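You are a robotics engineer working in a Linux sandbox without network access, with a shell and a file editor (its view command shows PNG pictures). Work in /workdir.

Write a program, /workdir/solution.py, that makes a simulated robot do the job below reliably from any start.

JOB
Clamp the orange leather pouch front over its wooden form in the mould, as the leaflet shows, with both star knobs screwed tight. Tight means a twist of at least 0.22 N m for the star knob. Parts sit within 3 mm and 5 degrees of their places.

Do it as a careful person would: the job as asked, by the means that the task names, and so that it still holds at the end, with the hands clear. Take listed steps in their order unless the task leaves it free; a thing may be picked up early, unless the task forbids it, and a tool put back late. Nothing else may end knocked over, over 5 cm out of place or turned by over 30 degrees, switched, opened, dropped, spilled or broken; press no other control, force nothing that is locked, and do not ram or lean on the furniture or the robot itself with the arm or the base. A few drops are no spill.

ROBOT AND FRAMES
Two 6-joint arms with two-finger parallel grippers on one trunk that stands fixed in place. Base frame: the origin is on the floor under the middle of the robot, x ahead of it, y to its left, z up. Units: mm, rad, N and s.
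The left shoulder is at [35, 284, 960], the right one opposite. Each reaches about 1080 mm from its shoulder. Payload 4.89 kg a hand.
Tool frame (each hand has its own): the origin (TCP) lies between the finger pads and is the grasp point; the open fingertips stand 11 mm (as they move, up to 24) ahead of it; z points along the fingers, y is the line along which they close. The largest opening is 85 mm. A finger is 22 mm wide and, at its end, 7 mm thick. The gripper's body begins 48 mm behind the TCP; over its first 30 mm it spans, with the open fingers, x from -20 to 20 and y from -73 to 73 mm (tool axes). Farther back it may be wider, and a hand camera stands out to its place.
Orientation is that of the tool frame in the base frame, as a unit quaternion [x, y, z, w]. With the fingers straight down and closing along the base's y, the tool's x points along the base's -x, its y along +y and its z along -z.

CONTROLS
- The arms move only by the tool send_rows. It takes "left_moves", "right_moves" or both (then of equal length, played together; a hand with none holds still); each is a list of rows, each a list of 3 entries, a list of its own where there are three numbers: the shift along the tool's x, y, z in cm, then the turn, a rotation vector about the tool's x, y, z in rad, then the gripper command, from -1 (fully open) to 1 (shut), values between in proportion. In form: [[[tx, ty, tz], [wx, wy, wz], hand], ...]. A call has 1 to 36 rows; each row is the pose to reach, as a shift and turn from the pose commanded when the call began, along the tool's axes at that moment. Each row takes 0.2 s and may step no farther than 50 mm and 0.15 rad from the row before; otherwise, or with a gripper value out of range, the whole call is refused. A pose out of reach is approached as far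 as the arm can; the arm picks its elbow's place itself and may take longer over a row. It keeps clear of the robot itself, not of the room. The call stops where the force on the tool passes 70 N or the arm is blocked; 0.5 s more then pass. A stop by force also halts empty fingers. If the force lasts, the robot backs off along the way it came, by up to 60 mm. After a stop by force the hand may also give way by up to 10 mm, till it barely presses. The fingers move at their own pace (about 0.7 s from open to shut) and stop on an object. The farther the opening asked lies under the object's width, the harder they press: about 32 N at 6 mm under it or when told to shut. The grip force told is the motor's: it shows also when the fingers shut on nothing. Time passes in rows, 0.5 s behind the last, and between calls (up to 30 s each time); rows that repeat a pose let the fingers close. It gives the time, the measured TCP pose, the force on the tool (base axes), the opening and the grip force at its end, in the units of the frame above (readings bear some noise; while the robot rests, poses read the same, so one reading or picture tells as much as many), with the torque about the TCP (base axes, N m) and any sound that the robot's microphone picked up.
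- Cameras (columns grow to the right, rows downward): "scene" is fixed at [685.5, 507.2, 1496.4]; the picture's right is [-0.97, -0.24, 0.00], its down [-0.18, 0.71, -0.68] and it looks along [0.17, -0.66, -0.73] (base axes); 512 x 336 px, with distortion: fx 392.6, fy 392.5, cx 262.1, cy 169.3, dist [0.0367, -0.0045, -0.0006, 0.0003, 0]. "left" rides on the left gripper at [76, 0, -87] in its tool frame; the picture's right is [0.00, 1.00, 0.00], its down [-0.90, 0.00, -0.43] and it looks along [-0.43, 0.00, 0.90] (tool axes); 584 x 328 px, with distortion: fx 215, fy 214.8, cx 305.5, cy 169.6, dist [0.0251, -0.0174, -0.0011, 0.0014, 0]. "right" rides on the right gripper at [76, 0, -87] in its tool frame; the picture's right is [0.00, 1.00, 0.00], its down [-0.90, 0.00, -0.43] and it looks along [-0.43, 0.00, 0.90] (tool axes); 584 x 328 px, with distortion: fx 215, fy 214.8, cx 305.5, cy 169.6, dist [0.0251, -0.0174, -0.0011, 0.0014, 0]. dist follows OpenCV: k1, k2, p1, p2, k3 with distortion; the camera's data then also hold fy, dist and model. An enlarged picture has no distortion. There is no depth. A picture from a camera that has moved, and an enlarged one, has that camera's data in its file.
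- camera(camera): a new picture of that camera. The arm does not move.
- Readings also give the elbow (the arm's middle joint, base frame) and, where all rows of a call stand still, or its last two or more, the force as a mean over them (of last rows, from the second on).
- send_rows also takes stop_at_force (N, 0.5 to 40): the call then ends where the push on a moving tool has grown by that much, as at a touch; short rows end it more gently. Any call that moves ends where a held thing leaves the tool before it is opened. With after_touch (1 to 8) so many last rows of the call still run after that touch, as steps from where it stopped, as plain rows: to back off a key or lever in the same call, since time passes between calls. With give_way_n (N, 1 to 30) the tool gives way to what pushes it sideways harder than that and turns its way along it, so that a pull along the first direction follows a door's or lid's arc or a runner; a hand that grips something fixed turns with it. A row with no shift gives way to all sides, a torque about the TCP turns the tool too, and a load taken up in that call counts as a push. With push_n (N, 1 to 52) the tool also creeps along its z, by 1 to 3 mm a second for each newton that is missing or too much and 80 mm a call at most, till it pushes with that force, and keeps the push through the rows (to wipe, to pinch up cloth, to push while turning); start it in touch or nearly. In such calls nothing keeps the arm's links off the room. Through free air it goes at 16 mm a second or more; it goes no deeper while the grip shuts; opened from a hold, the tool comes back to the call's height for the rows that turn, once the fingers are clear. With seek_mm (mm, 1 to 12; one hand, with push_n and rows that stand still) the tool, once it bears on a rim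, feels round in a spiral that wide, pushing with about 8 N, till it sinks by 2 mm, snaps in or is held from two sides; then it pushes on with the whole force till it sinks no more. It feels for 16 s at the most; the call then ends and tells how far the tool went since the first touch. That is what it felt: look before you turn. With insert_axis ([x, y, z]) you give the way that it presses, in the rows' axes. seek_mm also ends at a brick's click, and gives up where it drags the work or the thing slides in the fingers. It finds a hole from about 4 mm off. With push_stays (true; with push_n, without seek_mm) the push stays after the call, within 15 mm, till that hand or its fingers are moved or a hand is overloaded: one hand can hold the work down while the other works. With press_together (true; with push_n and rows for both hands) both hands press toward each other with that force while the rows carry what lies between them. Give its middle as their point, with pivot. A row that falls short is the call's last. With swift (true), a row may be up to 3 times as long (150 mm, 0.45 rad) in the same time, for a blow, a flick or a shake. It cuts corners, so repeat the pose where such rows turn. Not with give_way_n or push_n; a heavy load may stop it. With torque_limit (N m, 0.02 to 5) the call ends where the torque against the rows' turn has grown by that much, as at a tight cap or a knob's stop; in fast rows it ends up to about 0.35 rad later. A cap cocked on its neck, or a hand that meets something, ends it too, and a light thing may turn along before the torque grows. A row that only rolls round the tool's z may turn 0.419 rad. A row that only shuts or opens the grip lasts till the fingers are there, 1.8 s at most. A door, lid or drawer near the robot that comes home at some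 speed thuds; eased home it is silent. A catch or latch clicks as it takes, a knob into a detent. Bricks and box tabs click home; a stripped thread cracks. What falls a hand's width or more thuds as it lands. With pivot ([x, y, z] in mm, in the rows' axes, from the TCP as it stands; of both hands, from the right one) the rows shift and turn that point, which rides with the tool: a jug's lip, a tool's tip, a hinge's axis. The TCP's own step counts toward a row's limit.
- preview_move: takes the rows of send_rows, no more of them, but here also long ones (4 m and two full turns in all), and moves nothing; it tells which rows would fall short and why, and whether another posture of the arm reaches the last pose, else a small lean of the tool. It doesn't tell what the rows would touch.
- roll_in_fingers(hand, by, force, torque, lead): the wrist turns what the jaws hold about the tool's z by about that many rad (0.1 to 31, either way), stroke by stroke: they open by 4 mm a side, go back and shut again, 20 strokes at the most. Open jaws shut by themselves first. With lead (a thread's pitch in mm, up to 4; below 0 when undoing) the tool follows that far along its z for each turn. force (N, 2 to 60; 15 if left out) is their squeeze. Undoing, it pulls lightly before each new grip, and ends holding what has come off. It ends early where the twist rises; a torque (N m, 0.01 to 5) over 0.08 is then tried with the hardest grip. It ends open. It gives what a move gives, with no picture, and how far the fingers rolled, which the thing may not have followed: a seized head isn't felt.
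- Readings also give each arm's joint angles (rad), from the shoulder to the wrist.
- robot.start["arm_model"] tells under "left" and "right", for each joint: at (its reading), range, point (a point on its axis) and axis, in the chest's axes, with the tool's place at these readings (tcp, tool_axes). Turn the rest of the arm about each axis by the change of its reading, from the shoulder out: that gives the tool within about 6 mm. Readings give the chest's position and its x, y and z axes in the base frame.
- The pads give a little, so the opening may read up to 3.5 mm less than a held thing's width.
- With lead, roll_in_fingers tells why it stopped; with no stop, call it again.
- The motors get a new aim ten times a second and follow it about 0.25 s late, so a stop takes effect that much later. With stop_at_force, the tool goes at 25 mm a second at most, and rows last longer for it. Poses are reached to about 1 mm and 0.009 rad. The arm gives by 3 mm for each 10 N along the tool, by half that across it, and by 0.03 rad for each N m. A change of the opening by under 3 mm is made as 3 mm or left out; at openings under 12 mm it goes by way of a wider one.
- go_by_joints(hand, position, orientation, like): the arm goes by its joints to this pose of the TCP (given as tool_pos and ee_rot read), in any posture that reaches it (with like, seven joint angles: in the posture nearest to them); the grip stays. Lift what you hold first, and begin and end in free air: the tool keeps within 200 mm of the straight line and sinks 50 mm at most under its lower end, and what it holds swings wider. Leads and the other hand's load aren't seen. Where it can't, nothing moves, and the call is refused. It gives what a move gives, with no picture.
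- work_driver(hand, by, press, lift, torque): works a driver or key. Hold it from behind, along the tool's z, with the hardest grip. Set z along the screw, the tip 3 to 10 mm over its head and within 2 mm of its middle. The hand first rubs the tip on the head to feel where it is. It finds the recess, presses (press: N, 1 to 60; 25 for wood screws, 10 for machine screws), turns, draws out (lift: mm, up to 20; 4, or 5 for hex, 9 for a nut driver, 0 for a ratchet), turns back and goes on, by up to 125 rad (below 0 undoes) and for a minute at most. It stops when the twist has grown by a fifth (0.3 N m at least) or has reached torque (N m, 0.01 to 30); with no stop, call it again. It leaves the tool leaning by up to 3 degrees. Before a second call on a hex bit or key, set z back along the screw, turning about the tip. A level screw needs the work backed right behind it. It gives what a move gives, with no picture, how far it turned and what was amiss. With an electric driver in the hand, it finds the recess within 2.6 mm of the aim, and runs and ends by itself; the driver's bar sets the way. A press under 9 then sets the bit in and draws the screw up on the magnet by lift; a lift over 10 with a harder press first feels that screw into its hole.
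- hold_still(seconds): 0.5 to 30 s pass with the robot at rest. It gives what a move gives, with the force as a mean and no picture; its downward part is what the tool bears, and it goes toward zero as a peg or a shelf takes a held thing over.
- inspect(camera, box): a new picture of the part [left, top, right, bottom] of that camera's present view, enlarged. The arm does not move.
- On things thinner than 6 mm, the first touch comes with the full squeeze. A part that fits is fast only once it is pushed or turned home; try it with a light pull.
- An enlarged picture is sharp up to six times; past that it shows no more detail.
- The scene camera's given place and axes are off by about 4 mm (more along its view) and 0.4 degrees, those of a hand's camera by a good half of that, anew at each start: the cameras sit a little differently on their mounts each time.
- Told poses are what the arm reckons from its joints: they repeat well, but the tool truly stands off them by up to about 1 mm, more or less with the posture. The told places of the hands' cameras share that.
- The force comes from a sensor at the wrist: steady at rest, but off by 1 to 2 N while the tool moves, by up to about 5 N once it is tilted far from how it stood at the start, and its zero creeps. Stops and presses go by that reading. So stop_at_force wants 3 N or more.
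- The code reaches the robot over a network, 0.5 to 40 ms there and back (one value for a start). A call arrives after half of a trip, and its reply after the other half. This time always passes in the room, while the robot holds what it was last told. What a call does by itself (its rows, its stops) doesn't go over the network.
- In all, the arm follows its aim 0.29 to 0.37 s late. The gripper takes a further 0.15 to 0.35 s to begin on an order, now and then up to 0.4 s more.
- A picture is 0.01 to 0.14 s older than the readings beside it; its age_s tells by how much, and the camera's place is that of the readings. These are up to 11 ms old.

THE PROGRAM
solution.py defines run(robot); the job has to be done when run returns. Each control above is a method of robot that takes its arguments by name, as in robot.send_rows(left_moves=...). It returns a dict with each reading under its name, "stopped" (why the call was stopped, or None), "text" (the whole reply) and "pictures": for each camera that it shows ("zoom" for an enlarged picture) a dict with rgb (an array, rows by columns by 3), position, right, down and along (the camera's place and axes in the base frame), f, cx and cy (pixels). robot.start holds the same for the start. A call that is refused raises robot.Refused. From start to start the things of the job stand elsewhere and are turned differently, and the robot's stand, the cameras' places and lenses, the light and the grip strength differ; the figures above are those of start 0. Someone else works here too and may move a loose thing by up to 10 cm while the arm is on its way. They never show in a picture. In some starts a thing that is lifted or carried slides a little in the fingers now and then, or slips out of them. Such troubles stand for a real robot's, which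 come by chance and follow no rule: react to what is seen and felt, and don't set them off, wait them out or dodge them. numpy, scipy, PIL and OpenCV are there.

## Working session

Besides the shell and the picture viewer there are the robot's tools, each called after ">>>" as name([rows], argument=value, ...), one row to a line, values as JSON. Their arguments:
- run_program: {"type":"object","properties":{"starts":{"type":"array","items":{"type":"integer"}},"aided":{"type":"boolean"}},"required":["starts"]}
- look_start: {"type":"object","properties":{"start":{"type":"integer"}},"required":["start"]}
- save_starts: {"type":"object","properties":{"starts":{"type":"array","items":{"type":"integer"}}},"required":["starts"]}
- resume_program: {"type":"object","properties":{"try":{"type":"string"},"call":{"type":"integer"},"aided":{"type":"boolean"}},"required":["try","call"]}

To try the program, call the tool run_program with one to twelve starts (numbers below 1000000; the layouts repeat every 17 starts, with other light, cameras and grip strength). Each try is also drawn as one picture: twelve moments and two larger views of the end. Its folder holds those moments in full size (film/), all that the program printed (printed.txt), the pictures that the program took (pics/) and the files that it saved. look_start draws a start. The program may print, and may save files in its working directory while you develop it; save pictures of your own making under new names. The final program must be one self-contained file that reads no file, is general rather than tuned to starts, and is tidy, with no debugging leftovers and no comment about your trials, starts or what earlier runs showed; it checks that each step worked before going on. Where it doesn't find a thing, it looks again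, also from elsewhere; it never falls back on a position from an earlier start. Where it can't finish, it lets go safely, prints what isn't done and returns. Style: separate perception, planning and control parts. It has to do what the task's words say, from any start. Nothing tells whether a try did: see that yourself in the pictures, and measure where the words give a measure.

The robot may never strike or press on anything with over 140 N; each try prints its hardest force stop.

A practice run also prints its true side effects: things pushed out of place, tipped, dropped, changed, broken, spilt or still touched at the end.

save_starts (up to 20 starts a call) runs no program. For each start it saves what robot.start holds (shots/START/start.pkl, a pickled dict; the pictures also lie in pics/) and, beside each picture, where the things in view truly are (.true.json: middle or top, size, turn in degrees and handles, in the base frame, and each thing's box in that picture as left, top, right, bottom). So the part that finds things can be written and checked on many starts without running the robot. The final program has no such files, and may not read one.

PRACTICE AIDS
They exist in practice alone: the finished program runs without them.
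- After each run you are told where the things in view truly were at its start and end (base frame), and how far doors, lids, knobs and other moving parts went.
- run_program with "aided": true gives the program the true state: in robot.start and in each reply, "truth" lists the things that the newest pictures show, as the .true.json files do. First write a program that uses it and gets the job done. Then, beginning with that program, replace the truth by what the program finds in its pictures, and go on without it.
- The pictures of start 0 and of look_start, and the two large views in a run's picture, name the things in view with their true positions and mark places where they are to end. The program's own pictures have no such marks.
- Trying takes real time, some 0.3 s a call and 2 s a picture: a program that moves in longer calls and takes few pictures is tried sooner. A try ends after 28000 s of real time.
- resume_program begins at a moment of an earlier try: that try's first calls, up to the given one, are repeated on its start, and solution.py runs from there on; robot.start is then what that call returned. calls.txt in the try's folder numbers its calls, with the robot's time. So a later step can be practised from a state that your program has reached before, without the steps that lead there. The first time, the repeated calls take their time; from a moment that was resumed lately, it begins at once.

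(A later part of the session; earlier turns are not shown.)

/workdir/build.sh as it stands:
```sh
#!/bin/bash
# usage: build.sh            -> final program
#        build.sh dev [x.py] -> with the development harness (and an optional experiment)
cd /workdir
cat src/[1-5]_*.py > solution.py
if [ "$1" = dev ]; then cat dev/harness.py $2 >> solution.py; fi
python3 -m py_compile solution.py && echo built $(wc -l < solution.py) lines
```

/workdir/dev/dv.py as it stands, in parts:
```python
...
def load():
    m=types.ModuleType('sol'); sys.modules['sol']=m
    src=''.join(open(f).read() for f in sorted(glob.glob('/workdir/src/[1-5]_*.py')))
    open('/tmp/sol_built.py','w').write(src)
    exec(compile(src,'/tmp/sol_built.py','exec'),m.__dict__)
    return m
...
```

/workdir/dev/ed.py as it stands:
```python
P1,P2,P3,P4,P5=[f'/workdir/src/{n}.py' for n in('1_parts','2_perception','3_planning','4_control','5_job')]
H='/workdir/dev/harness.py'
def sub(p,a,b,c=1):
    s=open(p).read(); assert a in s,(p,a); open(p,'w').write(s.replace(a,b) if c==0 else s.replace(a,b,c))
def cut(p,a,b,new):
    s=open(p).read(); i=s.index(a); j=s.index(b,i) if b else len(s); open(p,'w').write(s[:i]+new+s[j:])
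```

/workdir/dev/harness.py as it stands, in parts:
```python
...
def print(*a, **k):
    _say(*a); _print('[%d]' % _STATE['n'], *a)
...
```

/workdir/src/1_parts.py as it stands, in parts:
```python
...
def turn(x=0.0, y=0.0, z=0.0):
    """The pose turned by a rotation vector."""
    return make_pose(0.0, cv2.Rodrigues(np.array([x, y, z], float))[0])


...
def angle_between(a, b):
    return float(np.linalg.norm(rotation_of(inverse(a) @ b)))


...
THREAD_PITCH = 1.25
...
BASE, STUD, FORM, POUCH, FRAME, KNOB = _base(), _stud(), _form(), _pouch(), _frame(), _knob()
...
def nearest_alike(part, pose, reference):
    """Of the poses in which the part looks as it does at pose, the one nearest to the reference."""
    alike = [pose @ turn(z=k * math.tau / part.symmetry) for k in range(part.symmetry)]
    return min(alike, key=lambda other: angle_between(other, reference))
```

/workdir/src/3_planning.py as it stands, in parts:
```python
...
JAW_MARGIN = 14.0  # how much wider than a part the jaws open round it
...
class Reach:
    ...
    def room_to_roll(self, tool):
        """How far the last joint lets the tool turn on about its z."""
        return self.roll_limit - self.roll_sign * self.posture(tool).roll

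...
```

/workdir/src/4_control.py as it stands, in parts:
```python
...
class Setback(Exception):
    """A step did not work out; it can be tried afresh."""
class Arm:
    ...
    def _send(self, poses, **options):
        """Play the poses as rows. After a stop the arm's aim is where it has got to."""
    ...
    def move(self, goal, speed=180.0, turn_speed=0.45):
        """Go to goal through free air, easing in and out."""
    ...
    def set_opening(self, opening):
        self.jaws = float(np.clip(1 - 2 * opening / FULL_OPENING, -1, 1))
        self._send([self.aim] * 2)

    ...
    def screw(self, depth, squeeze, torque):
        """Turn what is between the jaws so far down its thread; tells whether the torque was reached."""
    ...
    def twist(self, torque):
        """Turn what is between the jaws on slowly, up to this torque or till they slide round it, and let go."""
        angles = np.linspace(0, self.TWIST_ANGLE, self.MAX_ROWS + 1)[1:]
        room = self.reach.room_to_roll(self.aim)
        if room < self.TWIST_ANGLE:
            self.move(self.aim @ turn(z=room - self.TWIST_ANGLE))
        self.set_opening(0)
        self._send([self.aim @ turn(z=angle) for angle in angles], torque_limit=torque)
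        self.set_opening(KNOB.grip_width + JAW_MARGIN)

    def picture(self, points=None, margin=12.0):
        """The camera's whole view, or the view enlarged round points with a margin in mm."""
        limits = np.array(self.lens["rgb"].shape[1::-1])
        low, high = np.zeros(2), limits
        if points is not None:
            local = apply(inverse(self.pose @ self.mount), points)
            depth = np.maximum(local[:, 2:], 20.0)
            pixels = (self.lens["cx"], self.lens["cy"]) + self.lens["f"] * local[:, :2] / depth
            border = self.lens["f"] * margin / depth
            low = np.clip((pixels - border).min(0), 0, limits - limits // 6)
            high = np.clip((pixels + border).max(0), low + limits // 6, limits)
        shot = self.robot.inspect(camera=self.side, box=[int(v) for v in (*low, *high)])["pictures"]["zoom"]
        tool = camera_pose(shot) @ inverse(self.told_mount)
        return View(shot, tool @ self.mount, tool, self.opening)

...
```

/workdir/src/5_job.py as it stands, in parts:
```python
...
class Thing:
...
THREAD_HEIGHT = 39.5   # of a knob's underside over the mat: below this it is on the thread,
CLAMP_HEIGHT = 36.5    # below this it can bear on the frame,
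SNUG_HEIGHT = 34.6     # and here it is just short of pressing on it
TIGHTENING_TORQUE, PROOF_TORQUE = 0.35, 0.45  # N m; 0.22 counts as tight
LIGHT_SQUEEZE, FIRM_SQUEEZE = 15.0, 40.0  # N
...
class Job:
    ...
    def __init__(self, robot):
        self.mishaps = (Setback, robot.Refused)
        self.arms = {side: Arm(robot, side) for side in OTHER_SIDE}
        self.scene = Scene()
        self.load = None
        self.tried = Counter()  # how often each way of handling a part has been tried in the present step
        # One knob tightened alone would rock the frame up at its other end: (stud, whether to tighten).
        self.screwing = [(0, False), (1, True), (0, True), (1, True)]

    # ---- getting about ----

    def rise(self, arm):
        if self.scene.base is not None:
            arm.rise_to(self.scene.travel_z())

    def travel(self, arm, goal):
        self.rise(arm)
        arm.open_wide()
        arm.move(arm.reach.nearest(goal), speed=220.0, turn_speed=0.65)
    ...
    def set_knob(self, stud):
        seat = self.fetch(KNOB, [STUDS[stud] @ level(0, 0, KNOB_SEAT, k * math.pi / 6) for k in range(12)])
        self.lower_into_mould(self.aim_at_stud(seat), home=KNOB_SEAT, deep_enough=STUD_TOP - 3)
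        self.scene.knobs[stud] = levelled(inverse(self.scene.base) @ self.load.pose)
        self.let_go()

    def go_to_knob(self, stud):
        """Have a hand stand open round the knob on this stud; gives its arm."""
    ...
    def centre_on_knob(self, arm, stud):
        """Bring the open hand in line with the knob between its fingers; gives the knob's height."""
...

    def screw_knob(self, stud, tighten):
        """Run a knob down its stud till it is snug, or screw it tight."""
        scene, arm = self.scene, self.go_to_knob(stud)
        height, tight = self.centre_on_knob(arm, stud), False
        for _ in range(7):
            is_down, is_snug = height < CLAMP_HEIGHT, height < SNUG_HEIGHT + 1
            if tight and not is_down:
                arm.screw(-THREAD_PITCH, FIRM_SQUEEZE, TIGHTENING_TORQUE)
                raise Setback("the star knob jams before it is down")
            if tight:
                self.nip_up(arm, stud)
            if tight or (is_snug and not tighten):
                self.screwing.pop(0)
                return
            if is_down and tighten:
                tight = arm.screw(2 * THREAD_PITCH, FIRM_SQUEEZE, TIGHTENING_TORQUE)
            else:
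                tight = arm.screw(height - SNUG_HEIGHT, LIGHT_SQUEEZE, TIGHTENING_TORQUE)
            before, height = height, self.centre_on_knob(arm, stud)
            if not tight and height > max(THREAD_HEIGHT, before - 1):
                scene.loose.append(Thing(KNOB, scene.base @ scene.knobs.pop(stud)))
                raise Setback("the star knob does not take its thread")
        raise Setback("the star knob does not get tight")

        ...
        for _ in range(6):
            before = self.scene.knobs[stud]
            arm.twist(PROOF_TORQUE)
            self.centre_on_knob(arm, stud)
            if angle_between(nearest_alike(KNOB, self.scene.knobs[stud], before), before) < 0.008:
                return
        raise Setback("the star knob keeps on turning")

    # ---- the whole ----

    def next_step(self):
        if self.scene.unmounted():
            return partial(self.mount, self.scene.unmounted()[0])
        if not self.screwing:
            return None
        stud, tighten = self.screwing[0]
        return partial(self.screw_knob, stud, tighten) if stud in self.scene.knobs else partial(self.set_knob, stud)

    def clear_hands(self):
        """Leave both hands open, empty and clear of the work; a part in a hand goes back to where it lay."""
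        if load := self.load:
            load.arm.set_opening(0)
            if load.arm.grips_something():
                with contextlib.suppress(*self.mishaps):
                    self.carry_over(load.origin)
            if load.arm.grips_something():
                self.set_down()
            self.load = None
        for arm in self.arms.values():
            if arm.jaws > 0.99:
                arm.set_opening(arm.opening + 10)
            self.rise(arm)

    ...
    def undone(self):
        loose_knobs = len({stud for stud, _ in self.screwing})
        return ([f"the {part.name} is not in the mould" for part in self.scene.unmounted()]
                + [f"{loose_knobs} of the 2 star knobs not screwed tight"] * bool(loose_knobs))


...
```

```bash
cd /workdir && cat dev/harness.py; ls runs | tail -8; grep -n "twist" -A6 runs/033_*/*36*/log.txt | head -80
```

```text
# ------------------------------ development harness (not part of the final program) ------------------------------
import pickle as _pk, time as _tm, traceback as _tb
_LOG = []
_STATE = {'clock': 0.0, 'n': 0}
def _ps(p):
    if p is None: return 'None'
    return '(%.1f %.1f %.1f yaw %.1f tilt %.1f)' % (*p[:3, 3], np.degrees(yaw_of(p)), np.degrees(tilt_of(p)))
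def _say(*a):
    _print('[%3d %6.1f]' % (_STATE['n'], _STATE['clock']), *a, file=_FILE, flush=True)
_FILE = open('log.txt', 'w'); _print = print
def print(*a, **k):
    _say(*a); _print('[%d]' % _STATE['n'], *a)
def _pack(r):
    r = dict(r)
    if r.get('pictures'):
        r['pictures'] = {k: dict(v, rgb=cv2.imencode('.png', np.ascontiguousarray(v['rgb']))[1]) for k, v in r['pictures'].items()}
    return r
class _Rec:
    def __init__(s, robot):
        s._r = robot; s.start = robot.start; s.Refused = robot.Refused
        _LOG.append(('start', {}, _pack(robot.start)))
    def __getattr__(s, name):
        f = getattr(s._r, name)
        def g(**kw):
            try:
                r = f(**kw)
            except s.Refused as e:
                _LOG.append((name, kw, str(e))); _say('REFUSED', name, e); raise
            _LOG.append((name, kw, _pack(r)))
            _STATE['n'] += 1; _STATE['clock'] = r.get('clock', _STATE['clock'])
            extra = [l for l in r['text'].split('\n') if l.strip() and not l.startswith(('left_', 'right_', 'chest', 'clock')) and 'joints allow' not in l]
            if name not in ('inspect', 'camera') and (r['stopped'] or extra):
                side = kw.get('hand') or ('left' if 'left_moves' in kw else 'right')
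                _say('   ~', name, side, r[side + '_tool_pos'], 'F', r[side + '_ft_force'], 'T', r[side + '_wrist_torque'], 'gap', r[side + '_finger_gap'], [e.replace('the force on the tool changed by as much as was asked', 'TOUCH').split('; the commanded')[0][:110] for e in extra] or r['stopped'])
            return r
        return g
def _wrap(owner, name, show):
    f = owner[name] if isinstance(owner, dict) else getattr(owner, name)
    def g(*a, **k):
        r = f(*a, **k)
        t = show(r, *a, **k)
        if t: _say(t)
        return r
    if isinstance(owner, dict): owner[name] = g
    else: setattr(owner, name, g)
_VIEWS = []
def _keep(tag, view, things):
    _VIEWS.append((tag, _STATE['n'], view.camera, view.tool, [(p.name, q) for p, q in things]))
def _ml(r, view, part, guess, *a, **k):
    _keep('lying', view, [(part, guess), (part, r)])
    return '  lying %s guess %s -> %s' % (part.name, _ps(guess), _ps(r))
def _mh(r, view, part, expected, *a, **k):
    _keep('held', view, [(part, view.tool @ expected), (part, None if r is None else view.tool @ r)])
    if r is None: return '  held %s None' % part.name
    d = inverse(expected) @ r
    return '  held %s tool-in-part %s change %s rot %s' % (part.name, inverse(r)[:3, 3].round(1), d[:3, 3].round(1), np.degrees(rotation_of(d)).round(1))
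def _lm(r, job, view, guesses, *a, **k):
    _keep('mould', view, [(BASE, guesses[0]), (BASE, job.base if r else None)])
    return '  mould %s %s' % (r, _ps(job.base))
def _ms(r, view, guess, *a, **k):
    _keep('stud', view, [(STUD, guess), (STUD, r)])
    return '  stud %s -> %s' % (_ps(guess), _ps(r))
_G = globals()
_wrap(_G, 'measure_lying', _ml); _wrap(_G, 'measure_held', _mh); _wrap(_G, 'measure_stud', _ms)
_wrap(_G, 'measure_mount', lambda r, v: '  mount %s' % (None if r is None else r[:3, 3].round(1)))
_wrap(_G, 'find_mat_height', lambda r, *a: '  mat height %.1f' % r)
_wrap(Scene, 'locate_mould', _lm)
def _mk(r, view, expected):
    _keep('knob', view, [(KNOB, view.tool @ expected), (KNOB, None if r is None else view.tool @ r)])
    return '  knob %s in tool %s' % (_ps(None if r is None else view.tool @ r), None if r is None else r[:3, 3].round(1))
_wrap(_G, 'measure_turned_knob', _mk)
_wrap(Job, 'choose', lambda r, job, part, *a, **k: 'PLAN %s %s into_mould=%s cost %.2f grasp %s lean %.2f goal %s' % (part.name, r[1].side, r[1].into_mould, r[1].cost, r[1].grip.pose[:3, 3].round(0), math.pi - tilt_of(r[0].pose @ r[1].grip.pose), _ps(r[1].goal)))
def _ft(r, arm, goal, *a, **k):
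    job = _STATE['job']
    if job.load:
        return '  felt %s: part in base frame %s F %s' % (r, _ps(inverse(job.scene.base) @ job.load.pose), arm.force)
_wrap(Arm, 'feel_towards', _ft)
_wrap(Arm, 'seek_down', lambda r, arm, *a, **k: _ft('seek', arm, None))
_wrap(Arm, 'twist', lambda r, arm, *a: '  twisted')
_wrap(_G, 'is_still_there', lambda r, v, part, *a: '  still there %s %s' % (part.name, r))
_wrap(Job, '__init__', lambda r, job, *a: _STATE.update(job=job))
MAX_SETBACKS = 16
_run = run
def run(robot):
    t = _tm.process_time()
    try:
        _run(_Rec(robot))
    except Exception:
        _tb.print_exc(file=__import__('sys').stdout)
    _say('END cpu %.1f' % (_tm.process_time() - t))
    _pk.dump({'log': _LOG, 'views': _VIEWS}, open('rec.pkl', 'wb'))
033_start118
033_start119
033_start36
033_start53
033_start78
033_start80
034_start36
035_start107grep: runs/033_*/*36*/log.txt: No such file or directory
```

```bash
cd /workdir && grep -n "twisted" -B2 -A2 runs/033_start36/log.txt | cut -c1-260 | head -70; echo; grep -n "twisted" -B2 -A2 runs/033_start118/log.txt | cut -c1-260 | head -40; python3 - <<'E'
import pickle
R=pickle.load(open('/workdir/runs/033_start118/rec.pkl','rb'))
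for n,kw,r in R['log']:
    if 'torque_limit' in kw: print(repr(r['stopped']), r['left_wrist_torque'], r['right_wrist_torque'])
R=pickle.load(open('/workdir/runs/033_start36/rec.pkl','rb'))
for n,kw,r in R['log']:
    if 'torque_limit' in kw: print(repr(r['stopped']), r['left_wrist_torque'], r['right_wrist_torque'])
E
```

```text
125-[254  680.6]    ~ roll_in_fingers right [786.2, -48.5, 820.8] F [-0.3, -1.1, 0.0] T [0.16, -0.03, 0.01] gap 55.1 ['fingers rolled: 9.844', 'strokes: 6', 'stopped: the twist at the wrist rose to the torque asked for']
126-[255  680.6]   knob (786.0 -48.7 783.7 yaw 55.0 tilt 0.1) in tool [-0.5 -0.2 37.1]
127:[258  695.2]   twisted
128-[259  695.2]   knob (786.3 -48.6 783.9 yaw 87.2 tilt 0.1) in tool [-0.6 -0.1 37.3]
129:[262  707.9]   twisted
130-[263  707.9]   knob (786.1 -49.0 784.2 yaw 81.6 tilt 0.2) in tool [ 0.1 -0.1 36.9]
131-[265  712.8]    ~ send_rows right [786.2, -48.7, 821.0] F [-0.6, -0.1, -0.5] T [0.04, -0.09, 0.02] gap 36.0 ['stopped in row 7 (right hand): the torque grew by the amount asked']
132:[266  714.3]   twisted
133-[267  714.3]   knob (785.8 -48.9 784.3 yaw 81.0 tilt 0.2) in tool [-0.  -0.1 37. ]
134-[269  717.9]    ~ send_rows right [786.2, -48.6, 821.0] F [-1.0, -0.3, -0.2] T [0.06, -0.13, -0.09] gap 36.0 ['stopped in row 4 (right hand): the torque grew by the amount asked']
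135:[270  719.6]   twisted
136-[271  719.6]   knob (785.9 -48.7 784.1 yaw 140.7 tilt 0.2) in tool [-0.1 -0.1 37.1]
137-[275  725.5]   mould True (764.1 -134.2 752.0 yaw -103.4 tilt 0.0)
--
141-[282  759.5]   knob (743.0 -219.0 786.3 yaw 85.3 tilt 0.1) in tool [-0.  -0.1 36.5]
142-[284  763.9]    ~ send_rows right [743.2, -219.0, 823.0] F [-1.1, -0.7, 0.6] T [0.11, -0.13, -0.11] gap 36.0 ['stopped in row 7 (right hand): the torque grew by the amount asked']
143:[285  765.4]   twisted
144-[286  765.4]   knob (743.0 -219.1 786.2 yaw 83.5 tilt 0.2) in tool [ 0.1 -0.1 36.5]
145-[288  768.7]    ~ send_rows right [743.2, -218.9, 823.0] F [-0.8, -0.7, 0.4] T [0.11, -0.11, -0.08] gap 36.0 ['stopped in row 4 (right hand): the torque grew by the amount asked']
146:[289  770.2]   twisted
147-[290  770.2]   knob (743.1 -219.0 786.4 yaw 81.8 tilt 0.1) in tool [ 0.  -0.  36.5]
148-[292  773.7]    ~ send_rows right [743.2, -218.9, 823.0] F [-0.5, 0.2, 0.4] T [0.03, -0.08, -0.31] gap 35.6 ['stopped in row 4 (right hand): the torque grew by the amount asked']
149:[293  775.4]   twisted
150-[294  775.4]   knob (743.3 -219.0 786.2 yaw 80.6 tilt 0.1) in tool [ 0.  -0.  36.5]
151-[296  778.4]    ~ send_rows right [743.2, -218.9, 823.1] F [-1.0, -0.8, 0.1] T [0.13, -0.12, -0.26] gap 36.0 ['stopped in row 4 (right hand): the torque grew by the amount asked']
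152:[297  779.9]   twisted
153-[298  779.9]   knob (743.0 -219.1 786.3 yaw 79.9 tilt 0.1) in tool [ 0.1 -0.  36.5]
154-[300  783.1]    ~ send_rows right [743.1, -218.9, 823.1] F [-0.8, -0.4, 0.0] T [0.04, -0.09, -0.18] gap 36.0 ['stopped in row 4 (right hand): the torque grew by the amount asked']
155:[301  784.6]   twisted
156-[302  784.6]   knob (743.2 -219.2 786.2 yaw 78.9 tilt 0.1) in tool [ 0.   0.  36.6]
157-[304  788.4]    ~ send_rows right [743.1, -218.9, 823.2] F [-0.8, -0.7, 0.0] T [0.07, -0.11, -0.09] gap 36.0 ['stopped in row 3 (right hand): the torque grew by the amount asked']
158:[305  789.9]   twisted
159-[306  789.9]   knob (743.1 -219.1 786.4 yaw 77.8 tilt 0.1) in tool [ 0.1  0.  36.6]
160-[306  789.9] Setback: the star knob keeps on turning.
--
165-[317  814.8]   knob (743.0 -219.1 786.3 yaw 74.3 tilt 0.1) in tool [-0.5 -0.1 36.8]
166-[319  818.8]    ~ send_rows right [742.7, -218.9, 822.9] F [-1.2, -0.9, 0.0] T [0.13, -0.16, -0.04] gap 36.0 ['stopped in row 5 (right hand): the torque grew by the amount asked']
167:[320  820.3]   twisted
168-[321  820.3]   knob (743.2 -219.1 786.2 yaw 72.7 tilt 0.2) in tool [-0.5 -0.1 36.8]
169-[323  825.8]    ~ send_rows right [742.6, -218.8, 823.0] F [-1.0, -0.3, 0.1] T [0.1, -0.12, -0.15] gap 36.0 ['stopped in row 8 (right hand): the torque grew by the amount asked']
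170:[324  827.3]   twisted
171-[325  827.3]   knob (743.3 -219.1 786.3 yaw 68.1 tilt 0.1) in tool [-0.6 -0.1 36.9]
172-[327  839.0]    ~ send_rows right [742.6, -218.6, 822.9] F [-0.5, -0.4, -0.3] T [0.07, -0.1, -0.27] gap 36.0 ['stopped in row 27 (right hand): the torque grew by the amount asked']
173:[328  840.7]   twisted
174-[329  840.7]   knob (743.2 -219.4 786.1 yaw 47.1 tilt 0.2) in tool [-0.5 -0.  36.9]
175-[331  843.7]    ~ send_rows right [742.6, -218.5, 823.0] F [-0.2, -0.3, -0.3] T [0.07, -0.07, -0.18] gap 36.0 ['stopped in row 4 (right hand): the torque grew by the amount asked']
176:[332  845.2]   twisted
177-[333  845.2]   knob (743.0 -219.4 786.2 yaw 45.7 tilt 0.1) in tool [-0.5  0.  36.8]
178-[335  848.0]    ~ send_rows right [742.6, -218.5, 823.0] F [-1.3, -0.1, 0.3] T [0.03, -0.19, -0.3] gap 36.0 ['stopped in row 4 (right hand): the torque grew by the amount asked']
179:[336  849.5]   twisted
180-[337  849.5]   knob (743.0 -219.3 786.2 yaw 44.5 tilt 0.1) in tool [-0.4  0.  36.8]
181-[339  853.1]    ~ send_rows right [742.5, -218.5, 823.1] F [-1.2, -1.1, 0.0] T [0.17, -0.13, -0.14] gap 36.0 ['stopped in row 4 (right hand): the torque grew by the amount asked']
182:[340  854.6]   twisted
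183-[341  854.6]   knob (743.1 -219.3 786.4 yaw 43.9 tilt 0.1) in tool [-0.6 -0.  36.9]
184-[341  854.6] Setback: the star knob keeps on turning.
--
189-[352  879.8]   knob (743.2 -219.2 786.3 yaw 40.3 tilt 0.1) in tool [-0.   0.  36.7]
190-[354  883.8]    ~ send_rows right [742.7, -218.8, 822.9] F [-0.8, -1.0, -0.1] T [0.14, -0.09, -0.07] gap 36.0 ['stopped in row 5 (right hand): the torque grew by the amount asked']
191:[355  885.3]   twisted
192-[356  885.3]   knob (743.0 -219.3 786.1 yaw 38.8 tilt 0.1) in tool [-0.1  0.  36.7]
193-[358  888.1]    ~ send_rows right [742.7, -218.7, 822.9] F [-1.9, -0.7, 0.8] T [0.14, -0.17, -0.16] gap 36.0 ['stopped in row 4 (right hand): the torque grew by the amount asked']
194:[359  889.6]   twisted
195-[360  889.6]   knob (743.0 -219.4 786.4 yaw 37.8 tilt 0.1) in tool [-0.2  0.  36.8]
196-[362  893.4]    ~ send_rows right [742.6, -218.7, 823.0] F [-0.5, -1.2, 0.3] T [0.2, -0.07, -0.23] gap 36.0 ['stopped in row 4 (right hand): the torque grew by the amount asked']
197:[363  894.9]   twisted
198-[364  894.9]   knob (743.0 -219.3 786.3 yaw 37.0 tilt 0.1) in tool [-0.3  0.  36.8]
199-[366  898.6]    ~ send_rows right [742.5, -218.6, 823.0] F [-1.1, -0.8, 0.3] T [0.11, -0.15, -0.15] gap 36.0 ['stopped in row 4 (right hand): the torque grew by the amount asked']
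200:[367  900.1]   twisted
201-[368  900.1]   knob (743.0 -219.5 786.2 yaw 36.0 tilt 0.2) in tool [-0.4 -0.  36.9]
202-[370  903.7]    ~ send_rows right [742.5, -218.6, 823.0] F [-0.7, -0.8, 0.4] T [0.16, -0.23, -0.19] gap 36.0 ['stopped in row 4 (right hand): the torque grew by the amount asked']

67-[132  491.7]   knob (632.7 -178.0 785.0 yaw 43.0 tilt 0.0) in tool [ 0.1  0.  37.3]
68-[134  496.1]    ~ send_rows right [632.8, -178.0, 822.5] F [-0.6, 1.8, 0.1] T [-0.08, -0.1, 0.05] gap 35.5 ['stopped in row 7 (right hand): the torque grew by the amount asked']
69:[135  497.5]   twisted
70-[136  497.5]   knob (632.4 -178.0 784.9 yaw 39.6 tilt 0.1) in tool [ 0.1  0.  37.4]
71-[138  500.8]    ~ send_rows right [632.8, -177.9, 822.4] F [0.6, -3.3, -0.6] T [0.49, -0.03, -0.12] gap 35.5 ['stopped in row 5 (right hand): the torque grew by the amount asked']
72:[139  502.1]   twisted
73-[140  502.1]   knob (632.4 -178.1 784.9 yaw 37.7 tilt 0.1) in tool [ 0.2  0.  37.3]
74-[142  505.7]    ~ send_rows right [632.8, -178.0, 822.4] F [0.9, 0.9, -0.2] T [0.03, -0.05, -0.06] gap 35.5 ['stopped in row 4 (right hand): the torque grew by the amount asked']
75:[143  507.3]   twisted
76-[144  507.3]   knob (632.3 -178.1 785.1 yaw 36.6 tilt 0.1) in tool [ 0.2  0.1 37.3]
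77-[146  510.0]    ~ send_rows right [633.0, -177.9, 822.3] F [0.0, -3.5, 0.4] T [0.46, 0.11, -0.18] gap 35.5 ['stopped in row 3 (right hand): the torque grew by the amount asked']
78:[147  511.4]   twisted
79-[148  511.4]   knob (632.5 -178.0 785.0 yaw 36.3 tilt 0.1) in tool [ 0.1 -0.  37.2]
80-[152  516.8]   mould True (721.4 -175.0 751.5 yaw 2.8 tilt 0.0)
--
84-[159  551.9]   knob (808.6 -171.9 785.1 yaw 62.4 tilt 0.1) in tool [ 0.4 -0.  37.1]
85-[161  554.6]    ~ send_rows right [809.1, -171.4, 822.5] F [-0.3, -1.4, -0.2] T [-0.21, -0.28, 0.11] gap 36.0 ['stopped in row 3 (right hand): the torque grew by the amount asked']
86:[162  556.0]   twisted
87-[163  556.0]   knob (808.6 -171.9 785.0 yaw 62.3 tilt 0.1) in tool [ 0.3  0.  37.2]
88-[167  561.4]   mould True (719.0 -175.4 751.5 yaw 2.4 tilt 0.0)
--
92-[174  583.0]   knob (632.6 -178.2 784.8 yaw 36.2 tilt 0.1) in tool [ 1.1  0.1 36. ]
93-[177  587.1]    ~ send_rows right [633.1, -177.5, 820.9] F [0.2, -1.0, 0.3] T [-0.26, -0.07, -0.18] gap 36.0 ['stopped in row 4 (right hand): the torque grew by the amount asked']
94:[178  588.5]   twisted
95-[179  588.5]   knob (632.8 -177.8 784.9 yaw 36.1 tilt 0.0) in tool [ 0.1 -0.  35.9]
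96-[182  594.5] Done: the pouch front is clamped over its form and both star knobs are tight.
'stopped in row 7 (right hand): the torque grew by the amount asked; the commanded pose is now the measured one' [0.02, 0.07, 0.0] [-0.08, -0.1, 0.05]
'stopped in row 5 (right hand): the torque grew by the amount asked; the commanded pose is now the measured one' [0.03, 0.03, 0.0] [0.49, -0.03, -0.12]
'stopped in row 4 (right hand): the torque grew by the amount asked; the commanded pose is now the measured one' [0.03, 0.06, 0.0] [0.03, -0.05, -0.06]
'stopped in row 3 (right hand): the torque grew by the amount asked; the commanded pose is now the measured one' [0.07, 0.02, 0.0] [0.46, 0.11, -0.18]
'stopped in row 3 (right hand): the torque grew by the amount asked; the commanded pose is now the measured one' [0.04, 0.04, 0.0] [-0.21, -0.28, 0.11]
'stopped in row 4 (right hand): the torque grew by the amount asked; the commanded pose is now the measured one' [0.04, 0.0, 0.0] [-0.26, -0.07, -0.18]
None [0.02, 0.05, 0.01] [0.07, -0.13, 0.34]
None [0.07, 0.04, 0.01] [0.15, -0.11, 0.03]
'stopped in row 7 (right hand): the torque grew by the amount asked; the commanded pose is now the measured one' [0.06, 0.03, 0.0] [0.04, -0.09, 0.02]
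'stopped in row 4 (right hand): the torque grew by the amount asked; the commanded pose is now the measured one' [0.07, 0.04, 0.0] [0.06, -0.13, -0.09]
'stopped in row 7 (right hand): the torque grew by the amount asked; the commanded pose is now the measured one' [0.04, 0.04, 0.0] [0.11, -0.13, -0.11]
'stopped in row 4 (right hand): the torque grew by the amount asked; the commanded pose is now the measured one' [0.03, 0.08, 0.01] [0.11, -0.11, -0.08]
'stopped in row 4 (right hand): the torque grew by the amount asked; the commanded pose is now the measured one' [0.03, 0.04, 0.0] [0.03, -0.08, -0.31]
'stopped in row 4 (right hand): the torque grew by the amount asked; the commanded pose is now the measured one' [0.02, 0.04, 0.0] [0.13, -0.12, -0.26]
'stopped in row 4 (right hand): the torque grew by the amount asked; the commanded pose is now the measured one' [0.01, 0.06, 0.0] [0.04, -0.09, -0.18]
'stopped in row 3 (right hand): the torque grew by the amount asked; the commanded pose is now the measured one' [0.01, 0.08, 0.01] [0.07, -0.11, -0.09]
'stopped in row 5 (right hand): the torque grew by the amount asked; the commanded pose is now the measured one' [0.02, 0.08, -0.01] [0.13, -0.16, -0.04]
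'stopped in row 8 (right hand): the torque grew by the amount asked; the commanded pose is now the measured one' [0.02, 0.04, 0.0] [0.1, -0.12, -0.15]
'stopped in row 27 (right hand): the torque grew by the amount asked; the commanded pose is now the measured one' [0.04, 0.03, 0.0] [0.07, -0.1, -0.27]
'stopped in row 4 (right hand): the torque grew by the amount asked; the commanded pose is now the measured one' [0.05, 0.06, 0.0] [0.07, -0.07, -0.18]
'stopped in row 4 (right hand): the torque grew by the amount asked; the commanded pose is now the measured one' [0.05, 0.04, 0.0] [0.03, -0.19, -0.3]
'stopped in row 4 (right hand): the torque grew by the amount asked; the commanded pose is now the measured one' [0.01, 0.02, 0.0] [0.17, -0.13, -0.14]
'stopped in row 5 (right hand): the torque grew by the amount asked; the commanded pose is now the measured one' [0.03, -0.03, 0.0] [0.14, -0.09, -0.07]
'stopped in row 4 (right hand): the torque grew by the amount asked; the commanded pose is now the measured one' [0.01, 0.01, 0.01] [0.14, -0.17, -0.16]
'stopped in row 4 (right hand): the torque grew by the amount asked; the commanded pose is now the measured one' [0.02, 0.04, -0.01] [0.2, -0.07, -0.23]
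'stopped in row 4 (right hand): the torque grew by the amount asked; the commanded pose is now the measured one' [0.02, 0.03, 0.0] [0.11, -0.15, -0.15]
'stopped in row 4 (right hand): the torque grew by the amount asked; the commanded pose is now the measured one' [0.03, 0.03, 0.01] [0.16, -0.23, -0.19]
'stopped in row 3 (right hand): the torque grew by the amount asked; the commanded pose is now the measured one' [0.02, 0.01, -0.01] [0.13, -0.14, -0.29]
'stopped in row 5 (right hand): the torque grew by the amount asked; the commanded pose is now the measured one' [0.03, 0.01, -0.01] [0.16, -0.21, -0.13]
'stopped in row 3 (right hand): the torque grew by the amount asked; the commanded pose is now the measured one' [0.03, 0.03, 0.0] [0.14, -0.08, -0.22]
'stopped in row 3 (right hand): the torque grew by the amount asked; the commanded pose is now the measured one' [0.06, 0.02, -0.01] [0.11, -0.1, -0.17]
'stopped in row 3 (right hand): the torque grew by the amount asked; the commanded pose is now the measured one' [0.04, 0.0, 0.0] [0.13, -0.21, -0.1]
'stopped in row 4 (right hand): the torque grew by the amount asked; the commanded pose is now the measured one' [-0.01, 0.03, 0.01] [0.02, -0.22, -0.24]
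```

```bash
cd /workdir/dev && python3 - <<'E'
from ed import *
cut(P5,'    def screw_knob(self, stud, tighten):','    # ---- the whole ----','''    def run_down(self, stud):
        """Run a knob down its stud till it is just short of the frame; gives the arm that is at it."""
        scene, arm = self.scene, self.go_to_knob(stud)
        height = self.centre_on_knob(arm, stud)
        for _ in range(6):
            if height < SNUG_HEIGHT + 1:
                return arm
            stiff = arm.screw(height - SNUG_HEIGHT, LIGHT_SQUEEZE, TIGHTENING_TORQUE)
            before, height = height, self.centre_on_knob(arm, stud)
            if stiff and height < CLAMP_HEIGHT:
                return arm
            if stiff:
                arm.screw(-THREAD_PITCH, FIRM_SQUEEZE, UNDOING_TORQUE)
                raise Setback("the star knob jams before it is down")
            if height > max(THREAD_HEIGHT, before - 1):
                scene.loose.append(Thing(KNOB, scene.base @ scene.knobs.pop(stud)))
                raise Setback("the star knob does not take its thread")
        raise Setback("the star knob does not go down")

    def tighten(self, stud):
        """Screw a knob on till the twist rises; gives the arm that is at it."""
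        arm = self.run_down(stud)
        for _ in range(4):
            tight = arm.screw(2 * THREAD_PITCH, FIRM_SQUEEZE, TIGHTENING_TORQUE)
            self.centre_on_knob(arm, stud)
            if tight:
                return arm
        raise Setback("the star knob does not get tight")

    def bring_to_bear(self, stud):
        """Leave a knob barely touching the frame: tighten it and ease it again."""
        arm = self.tighten(stud)
        arm.screw(-THREAD_PITCH / 2, FIRM_SQUEEZE, UNDOING_TORQUE)
        self.centre_on_knob(arm, stud)

    def screw_home(self, stud):
        """Tighten a knob, then prove it by slow twists, since a quick stroke may end on a mere jolt."""
        arm, knobs, firm = self.tighten(stud), self.scene.knobs, 0
        for _ in range(8):
            before = knobs[stud]
            firm = firm + 1 if arm.twist(PROOF_TORQUE) else 0
            self.centre_on_knob(arm, stud)
            if firm == 4 or angle_between(nearest_alike(KNOB, knobs[stud], before), before) < 0.008:
                return
        raise Setback("the star knob keeps on turning")

    def work_knob(self):
        action, stud = self.screwing[0]
        if stud not in self.scene.knobs:
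            self.set_knob(stud)
        action(stud)
        self.screwing.pop(0)

''')
cut(P5,'''        if not self.screwing:
            return None''','''
    def clear_hands''','''        return self.work_knob if self.screwing else None
''')
cut(P5,'        # One knob tightened alone','''
    # ---- getting about''','''        # One knob tightened alone would rock the frame up at its other end, so they go down by turns.
        self.screwing = [(self.run_down, 0), (self.bring_to_bear, 1), (self.screw_home, 0), (self.screw_home, 1)]
''')
sub(P5,'len({stud for stud, _ in self.screwing})','len({stud for _, stud in self.screwing})')
sub(P5,'SNUG_HEIGHT = 34.6 ','SNUG_HEIGHT = 35.0 ')
sub(P5,'TIGHTENING_TORQUE, PROOF_TORQUE = 0.35, 0.45  # N m; 0.22 counts as tight','TIGHTENING_TORQUE, PROOF_TORQUE, UNDOING_TORQUE = 0.35, 0.45, 0.6  # N m; 0.22 counts as tight')
cut(P4,'''        """Turn what is between the jaws on slowly''','''
    def picture(''','''        """Turn what is between the jaws on slowly and let go; tells whether the torque was reached."""
        angles = np.linspace(0, self.TWIST_ANGLE, self.MAX_ROWS + 1)[1:]
        room = self.reach.room_to_roll(self.aim)
        if room < self.TWIST_ANGLE:
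            self.move(self.aim @ turn(z=room - self.TWIST_ANGLE))
        self.set_opening(0)
        self._send([self.aim @ turn(z=angle) for angle in angles], torque_limit=torque)
        firm = "torque grew" in (self.stopped or "")
        self.set_opening(KNOB.grip_width + JAW_MARGIN)
        return firm
''')
sub(H,"lambda r, arm, *a: '  twisted')","lambda r, arm, *a: '  twisted %s' % r)")
E
cd .. && ./build.sh dev && awk 'length>120' src/*.py; grep -n "partial" src/*.py; python3 - <<'E'
import pickle
R=pickle.load(open('/workdir/runs/034_start36/rec.pkl','rb'))
for n,kw,r in R['log']:
    if n=='roll_in_fingers': print(kw, [l for l in r['text'].split('\n') if l.startswith(('fingers','strokes','stopped'))], r['right_finger_gap'], r['right_tool_pos'], r['right_ft_force'])
E
```

```text
built 1902 lines
src/1_parts.py:13:from functools import cache, cached_property, partial
src/5_job.py:504:            return partial(self.mount, self.scene.unmounted()[0])
src/5_job.py:536:        for step in (self.clear_hands, *(partial(self.park, arm) for arm in self.arms.values())):
```

>>> run_program(starts=[36,53,78,80,107,120,121,122,123,124,125,126])

```text
start 36: the program ran to its end; ended at 676 s after 189 calls; force stops 0; side effects: none; picture: runs/036_start36/film.png
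truly, at the start (base frame, mm): mould base middle [766.0, -134.0, 775.0], turned -104.0 degrees; pouch form middle [791.0, 92.0, 764.0], turned -90.0 degrees; moulded pouch front middle [896.0, 92.0, 766.0], turned -90.0 degrees; clamp frame middle [796.0, -378.0, 768.0], turned -90.0 degrees; star knob middle [901.0, -338.0, 764.0], turned -90.0 degrees; star knob middle [901.0, -418.0, 764.0], turned -90.0 degrees
truly, at the end (base frame, mm): mould base middle [765.0, -134.0, 775.0], turned -104.0 degrees; pouch form middle [765.0, -134.0, 782.0], turned -104.0 degrees; moulded pouch front middle [765.0, -134.0, 784.0], turned -104.0 degrees; clamp frame middle [766.0, -134.0, 779.0], turned -104.0 degrees; star knob middle [787.0, -49.0, 797.0], turned -136.0 degrees; star knob middle [744.0, -219.0, 797.0], turned -177.0 degrees
[189] Done: the pouch front is clamped over its form and both star knobs are tight.

start 53: the program ran to its end; ended at 720 s after 216 calls; force stops 0; side effects: none; picture: runs/036_start53/film.png
truly, at the start (base frame, mm): mould base middle [766.0, -134.0, 775.0], turned -104.0 degrees; pouch form middle [791.0, 92.0, 764.0], turned -90.0 degrees; moulded pouch front middle [896.0, 92.0, 766.0], turned -90.0 degrees; clamp frame middle [796.0, -378.0, 768.0], turned -90.0 degrees; star knob middle [901.0, -338.0, 764.0], turned -90.0 degrees; star knob middle [901.0, -418.0, 764.0], turned -90.0 degrees; pouch mould board middle [831.0, -128.0, 751.0], turned -90.0 degrees
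truly, at the end (base frame, mm): mould base middle [765.0, -134.0, 775.0], turned -104.0 degrees; pouch form middle [766.0, -134.0, 782.0], turned -104.0 degrees; moulded pouch front middle [766.0, -133.0, 784.0], turned -104.0 degrees; clamp frame middle [766.0, -134.0, 779.0], turned -104.0 degrees; star knob middle [787.0, -49.0, 797.0], turned -111.0 degrees; star knob middle [744.0, -219.0, 797.0], turned 171.0 degrees
[29] Setback: the part slipped out of the fingers.
[76] Setback: the part slipped out of the fingers.
[216] Done: the pouch front is clamped over its form and both star knobs are tight.

start 78: the program ran to its end; ended at 603 s after 177 calls; force stops 0; side effects: none; picture: runs/036_start78/film.png
truly, at the start (base frame, mm): mould base middle [641.0, -74.0, 775.0], turned -63.0 degrees; pouch form middle [647.0, 134.0, 764.0], turned -89.0 degrees; moulded pouch front middle [752.0, 135.0, 766.0], turned -89.0 degrees; clamp frame middle [657.0, -336.0, 768.0], turned -89.0 degrees; star knob middle [761.0, -295.0, 764.0], turned -89.0 degrees; star knob middle [772.0, -352.0, 764.0], turned -13.0 degrees; pouch mould board middle [689.0, -85.0, 751.0], turned -89.0 degrees
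truly, at the end (base frame, mm): mould base middle [639.0, -74.0, 775.0], turned -63.0 degrees; pouch form middle [640.0, -74.0, 782.0], turned -63.0 degrees; moulded pouch front middle [639.0, -74.0, 784.0], turned -63.0 degrees; clamp frame middle [638.0, -74.0, 779.0], turned -63.0 degrees; star knob middle [599.0, 4.0, 797.0], turned -84.0 degrees; star knob middle [679.0, -152.0, 797.0], turned -3.0 degrees
[177] Done: the pouch front is clamped over its form and both star knobs are tight.

start 80: the program ran to its end; ended at 750 s after 219 calls; force stops 0; side effects: none; picture: runs/036_start80/film.png
truly, at the start (base frame, mm): mould base middle [839.0, 54.0, 775.0], turned 93.0 degrees; pouch form middle [691.0, 292.0, 764.0], turned -90.0 degrees; moulded pouch front middle [807.0, 285.0, 766.0], turned -77.0 degrees; clamp frame middle [696.0, -178.0, 768.0], turned -90.0 degrees; star knob middle [801.0, -138.0, 764.0], turned -90.0 degrees; star knob middle [816.0, -235.0, 764.0], turned 155.0 degrees; pouch mould board middle [731.0, 72.0, 751.0], turned -90.0 degrees
truly, at the end (base frame, mm): mould base middle [839.0, 54.0, 775.0], turned 93.0 degrees; pouch form middle [839.0, 54.0, 782.0], turned 93.0 degrees; moulded pouch front middle [839.0, 54.0, 784.0], turned 93.0 degrees; clamp frame middle [840.0, 55.0, 779.0], turned 93.0 degrees; star knob middle [835.0, 142.0, 797.0], turned -57.0 degrees; star knob middle [843.0, -34.0, 797.0], turned 151.0 degrees
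[138] Setback: the star knob is not to be seen in the fingers.
[146] Setback: the star knob is no longer where it was.
[219] Done: the pouch front is clamped over its form and both star knobs are tight.

start 107: the program ran to its end; ended at 666 s after 187 calls; force stops 0; side effects: none; picture: runs/036_start107/film.png
truly, at the start (base frame, mm): mould base middle [768.0, 4.0, 775.0], turned 162.0 degrees; pouch form middle [795.0, 225.0, 764.0], turned -91.0 degrees; moulded pouch front middle [929.0, 224.0, 766.0], turned -105.0 degrees; clamp frame middle [793.0, -245.0, 768.0], turned -91.0 degrees; star knob middle [899.0, -206.0, 764.0], turned -91.0 degrees; star knob middle [914.0, -274.0, 764.0], turned 36.0 degrees; pouch mould board middle [831.0, 5.0, 751.0], turned -91.0 degrees
truly, at the end (base frame, mm): mould base middle [768.0, 4.0, 775.0], turned 162.0 degrees; pouch form middle [769.0, 3.0, 782.0], turned 162.0 degrees; moulded pouch front middle [769.0, 3.0, 784.0], turned 163.0 degrees; clamp frame middle [768.0, 3.0, 779.0], turned 162.0 degrees; star knob middle [685.0, 31.0, 797.0], turned 166.0 degrees; star knob middle [852.0, -23.0, 797.0], turned 2.0 degrees
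[187] Done: the pouch front is clamped over its form and both star knobs are tight.

start 120: the program ran to its end; ended at 653 s after 186 calls; force stops 0; side effects: none; picture: runs/036_start120/film.png
truly, at the start (base frame, mm): mould base middle [828.0, -192.0, 775.0], turned -96.0 degrees; pouch form middle [691.0, 92.0, 764.0], turned -90.0 degrees; moulded pouch front middle [796.0, 92.0, 766.0], turned -90.0 degrees; clamp frame middle [696.0, -378.0, 768.0], turned -90.0 degrees; star knob middle [801.0, -338.0, 764.0], turned -90.0 degrees; star knob middle [805.0, -403.0, 764.0], turned -122.0 degrees; pouch mould board middle [731.0, -128.0, 751.0], turned -90.0 degrees
truly, at the end (base frame, mm): mould base middle [828.0, -192.0, 775.0], turned -97.0 degrees; pouch form middle [828.0, -192.0, 782.0], turned -96.0 degrees; moulded pouch front middle [828.0, -193.0, 784.0], turned -96.0 degrees; clamp frame middle [828.0, -193.0, 779.0], turned -97.0 degrees; star knob middle [838.0, -105.0, 797.0], turned -125.0 degrees; star knob middle [817.0, -280.0, 797.0], turned 126.0 degrees
[186] Done: the pouch front is clamped over its form and both star knobs are tight.

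start 121: the program ran to its end; ended at 624 s after 180 calls; force stops 0; side effects: none; picture: runs/036_start121/film.png
truly, at the start (base frame, mm): mould base middle [766.0, -134.0, 775.0], turned -104.0 degrees; pouch form middle [791.0, 92.0, 764.0], turned -90.0 degrees; moulded pouch front middle [896.0, 92.0, 766.0], turned -90.0 degrees; clamp frame middle [796.0, -378.0, 768.0], turned -90.0 degrees; star knob middle [901.0, -338.0, 764.0], turned -90.0 degrees; star knob middle [901.0, -418.0, 764.0], turned -90.0 degrees
truly, at the end (base frame, mm): mould base middle [765.0, -134.0, 775.0], turned -104.0 degrees; pouch form middle [765.0, -134.0, 782.0], turned -104.0 degrees; moulded pouch front middle [764.0, -134.0, 784.0], turned -104.0 degrees; clamp frame middle [765.0, -134.0, 779.0], turned -104.0 degrees; star knob middle [786.0, -49.0, 797.0], turned -100.0 degrees; star knob middle [744.0, -219.0, 797.0], turned -74.0 degrees
[180] Done: the pouch front is clamped over its form and both star knobs are tight.

start 122: the program ran to its end; ended at 667 s after 189 calls; force stops 0; side effects: none; picture: runs/036_start122/film.png
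truly, at the start (base frame, mm): mould base middle [762.0, -39.0, 775.0], turned 0.0 degrees; pouch form middle [746.0, 140.0, 764.0], turned -90.0 degrees; moulded pouch front middle [851.0, 140.0, 766.0], turned -90.0 degrees; clamp frame middle [750.0, -330.0, 768.0], turned -90.0 degrees; star knob middle [855.0, -290.0, 764.0], turned -90.0 degrees; star knob middle [861.0, -346.0, 764.0], turned -160.0 degrees; pouch mould board middle [785.0, -80.0, 751.0], turned -90.0 degrees
truly, at the end (base frame, mm): mould base middle [762.0, -40.0, 775.0], turned 0.0 degrees; pouch form middle [762.0, -40.0, 782.0], turned 0.0 degrees; moulded pouch front middle [762.0, -40.0, 784.0], turned 0.0 degrees; clamp frame middle [761.0, -39.0, 779.0], turned 0.0 degrees; star knob middle [850.0, -40.0, 797.0], turned -165.0 degrees; star knob middle [674.0, -40.0, 797.0], turned 142.0 degrees
[189] Done: the pouch front is clamped over its form and both star knobs are tight.

start 123: the program ran to its end; ended at 710 s after 213 calls; force stops 0; side effects: none; picture: runs/036_start123/film.png
truly, at the start (base frame, mm): mould base middle [670.0, -24.0, 775.0], turned 127.0 degrees; pouch form middle [693.0, 187.0, 764.0], turned -22.0 degrees; moulded pouch front middle [806.0, 179.0, 766.0], turned -90.0 degrees; clamp frame middle [703.0, -290.0, 768.0], turned -90.0 degrees; star knob middle [809.0, -251.0, 764.0], turned -90.0 degrees; star knob middle [808.0, -331.0, 764.0], turned -90.0 degrees; pouch mould board middle [740.0, -40.0, 751.0], turned -90.0 degrees
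truly, at the end (base frame, mm): mould base middle [669.0, -24.0, 775.0], turned 127.0 degrees; pouch form middle [669.0, -24.0, 782.0], turned 127.0 degrees; moulded pouch front middle [669.0, -24.0, 784.0], turned 126.0 degrees; clamp frame middle [669.0, -24.0, 779.0], turned 127.0 degrees; star knob middle [722.0, -95.0, 797.0], turned -118.0 degrees; star knob middle [617.0, 46.0, 797.0], turned -53.0 degrees
[43] Setback: the pouch front is not to be seen in the fingers.
[51] Setback: the pouch front is no longer where it was.
[83] Setback: the part slipped out of the fingers.
[213] Done: the pouch front is clamped over its form and both star knobs are tight.

start 124: the program ran to its end; ended at 682 s after 208 calls; force stops 0; side effects: none; picture: runs/036_start124/film.png
truly, at the start (base frame, mm): mould base middle [768.0, 4.0, 775.0], turned 162.0 degrees; pouch form middle [795.0, 225.0, 764.0], turned -91.0 degrees; moulded pouch front middle [929.0, 224.0, 766.0], turned -105.0 degrees; clamp frame middle [793.0, -245.0, 768.0], turned -91.0 degrees; star knob middle [899.0, -206.0, 764.0], turned -91.0 degrees; star knob middle [914.0, -274.0, 764.0], turned 36.0 degrees
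truly, at the end (base frame, mm): mould base middle [768.0, 4.0, 775.0], turned 162.0 degrees; pouch form middle [769.0, 4.0, 782.0], turned 163.0 degrees; moulded pouch front middle [769.0, 3.0, 784.0], turned 163.0 degrees; clamp frame middle [768.0, 3.0, 779.0], turned 162.0 degrees; star knob middle [684.0, 31.0, 797.0], turned 167.0 degrees; star knob middle [852.0, -23.0, 797.0], turned 0.0 degrees
[66] Setback: the part slipped out of the fingers.
[208] Done: the pouch front is clamped over its form and both star knobs are tight.

start 125: the program ran to its end; ended at 710 s after 203 calls; force stops 0; side effects: none; picture: runs/036_start125/film.png
truly, at the start (base frame, mm): mould base middle [625.0, -6.0, 775.0], turned 103.0 degrees; pouch form middle [641.0, 192.0, 764.0], turned -90.0 degrees; moulded pouch front middle [746.0, 192.0, 766.0], turned -90.0 degrees; clamp frame middle [646.0, -278.0, 768.0], turned -90.0 degrees; star knob middle [751.0, -238.0, 764.0], turned -90.0 degrees; star knob middle [751.0, -318.0, 764.0], turned -90.0 degrees; pouch mould board middle [681.0, -28.0, 751.0], turned -90.0 degrees
truly, at the end (base frame, mm): mould base middle [625.0, -6.0, 775.0], turned 103.0 degrees; pouch form middle [625.0, -7.0, 782.0], turned 103.0 degrees; moulded pouch front middle [625.0, -6.0, 784.0], turned 103.0 degrees; clamp frame middle [624.0, -7.0, 779.0], turned 103.0 degrees; star knob middle [644.0, -92.0, 797.0], turned -140.0 degrees; star knob middle [605.0, 79.0, 797.0], turned -155.0 degrees
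[21] Setback: the form is not to be seen in the fingers.
[30] Setback: the form is no longer where it was.
[203] Done: the pouch front is clamped over its form and both star knobs are tight.

start 126: the program ran to its end; ended at 680 s after 197 calls; force stops 0; side effects: none; picture: runs/036_start126/film.png
truly, at the start (base frame, mm): mould base middle [859.0, -158.0, 775.0], turned -91.0 degrees; pouch form middle [801.0, 63.0, 764.0], turned -91.0 degrees; moulded pouch front middle [906.0, 62.0, 766.0], turned -91.0 degrees; clamp frame middle [801.0, -407.0, 768.0], turned -91.0 degrees; star knob middle [903.0, -378.0, 764.0], turned 59.0 degrees; star knob middle [908.0, -467.0, 764.0], turned 38.0 degrees; pouch mould board middle [839.0, -158.0, 751.0], turned -91.0 degrees
truly, at the end (base frame, mm): mould base middle [858.0, -158.0, 775.0], turned -91.0 degrees; pouch form middle [858.0, -158.0, 782.0], turned -91.0 degrees; moulded pouch front middle [857.0, -158.0, 784.0], turned -91.0 degrees; clamp frame middle [858.0, -158.0, 779.0], turned -91.0 degrees; star knob middle [859.0, -70.0, 797.0], turned 63.0 degrees; star knob middle [857.0, -246.0, 797.0], turned 60.0 degrees
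[197] Done: the pouch front is clamped over its form and both star knobs are tight.
```

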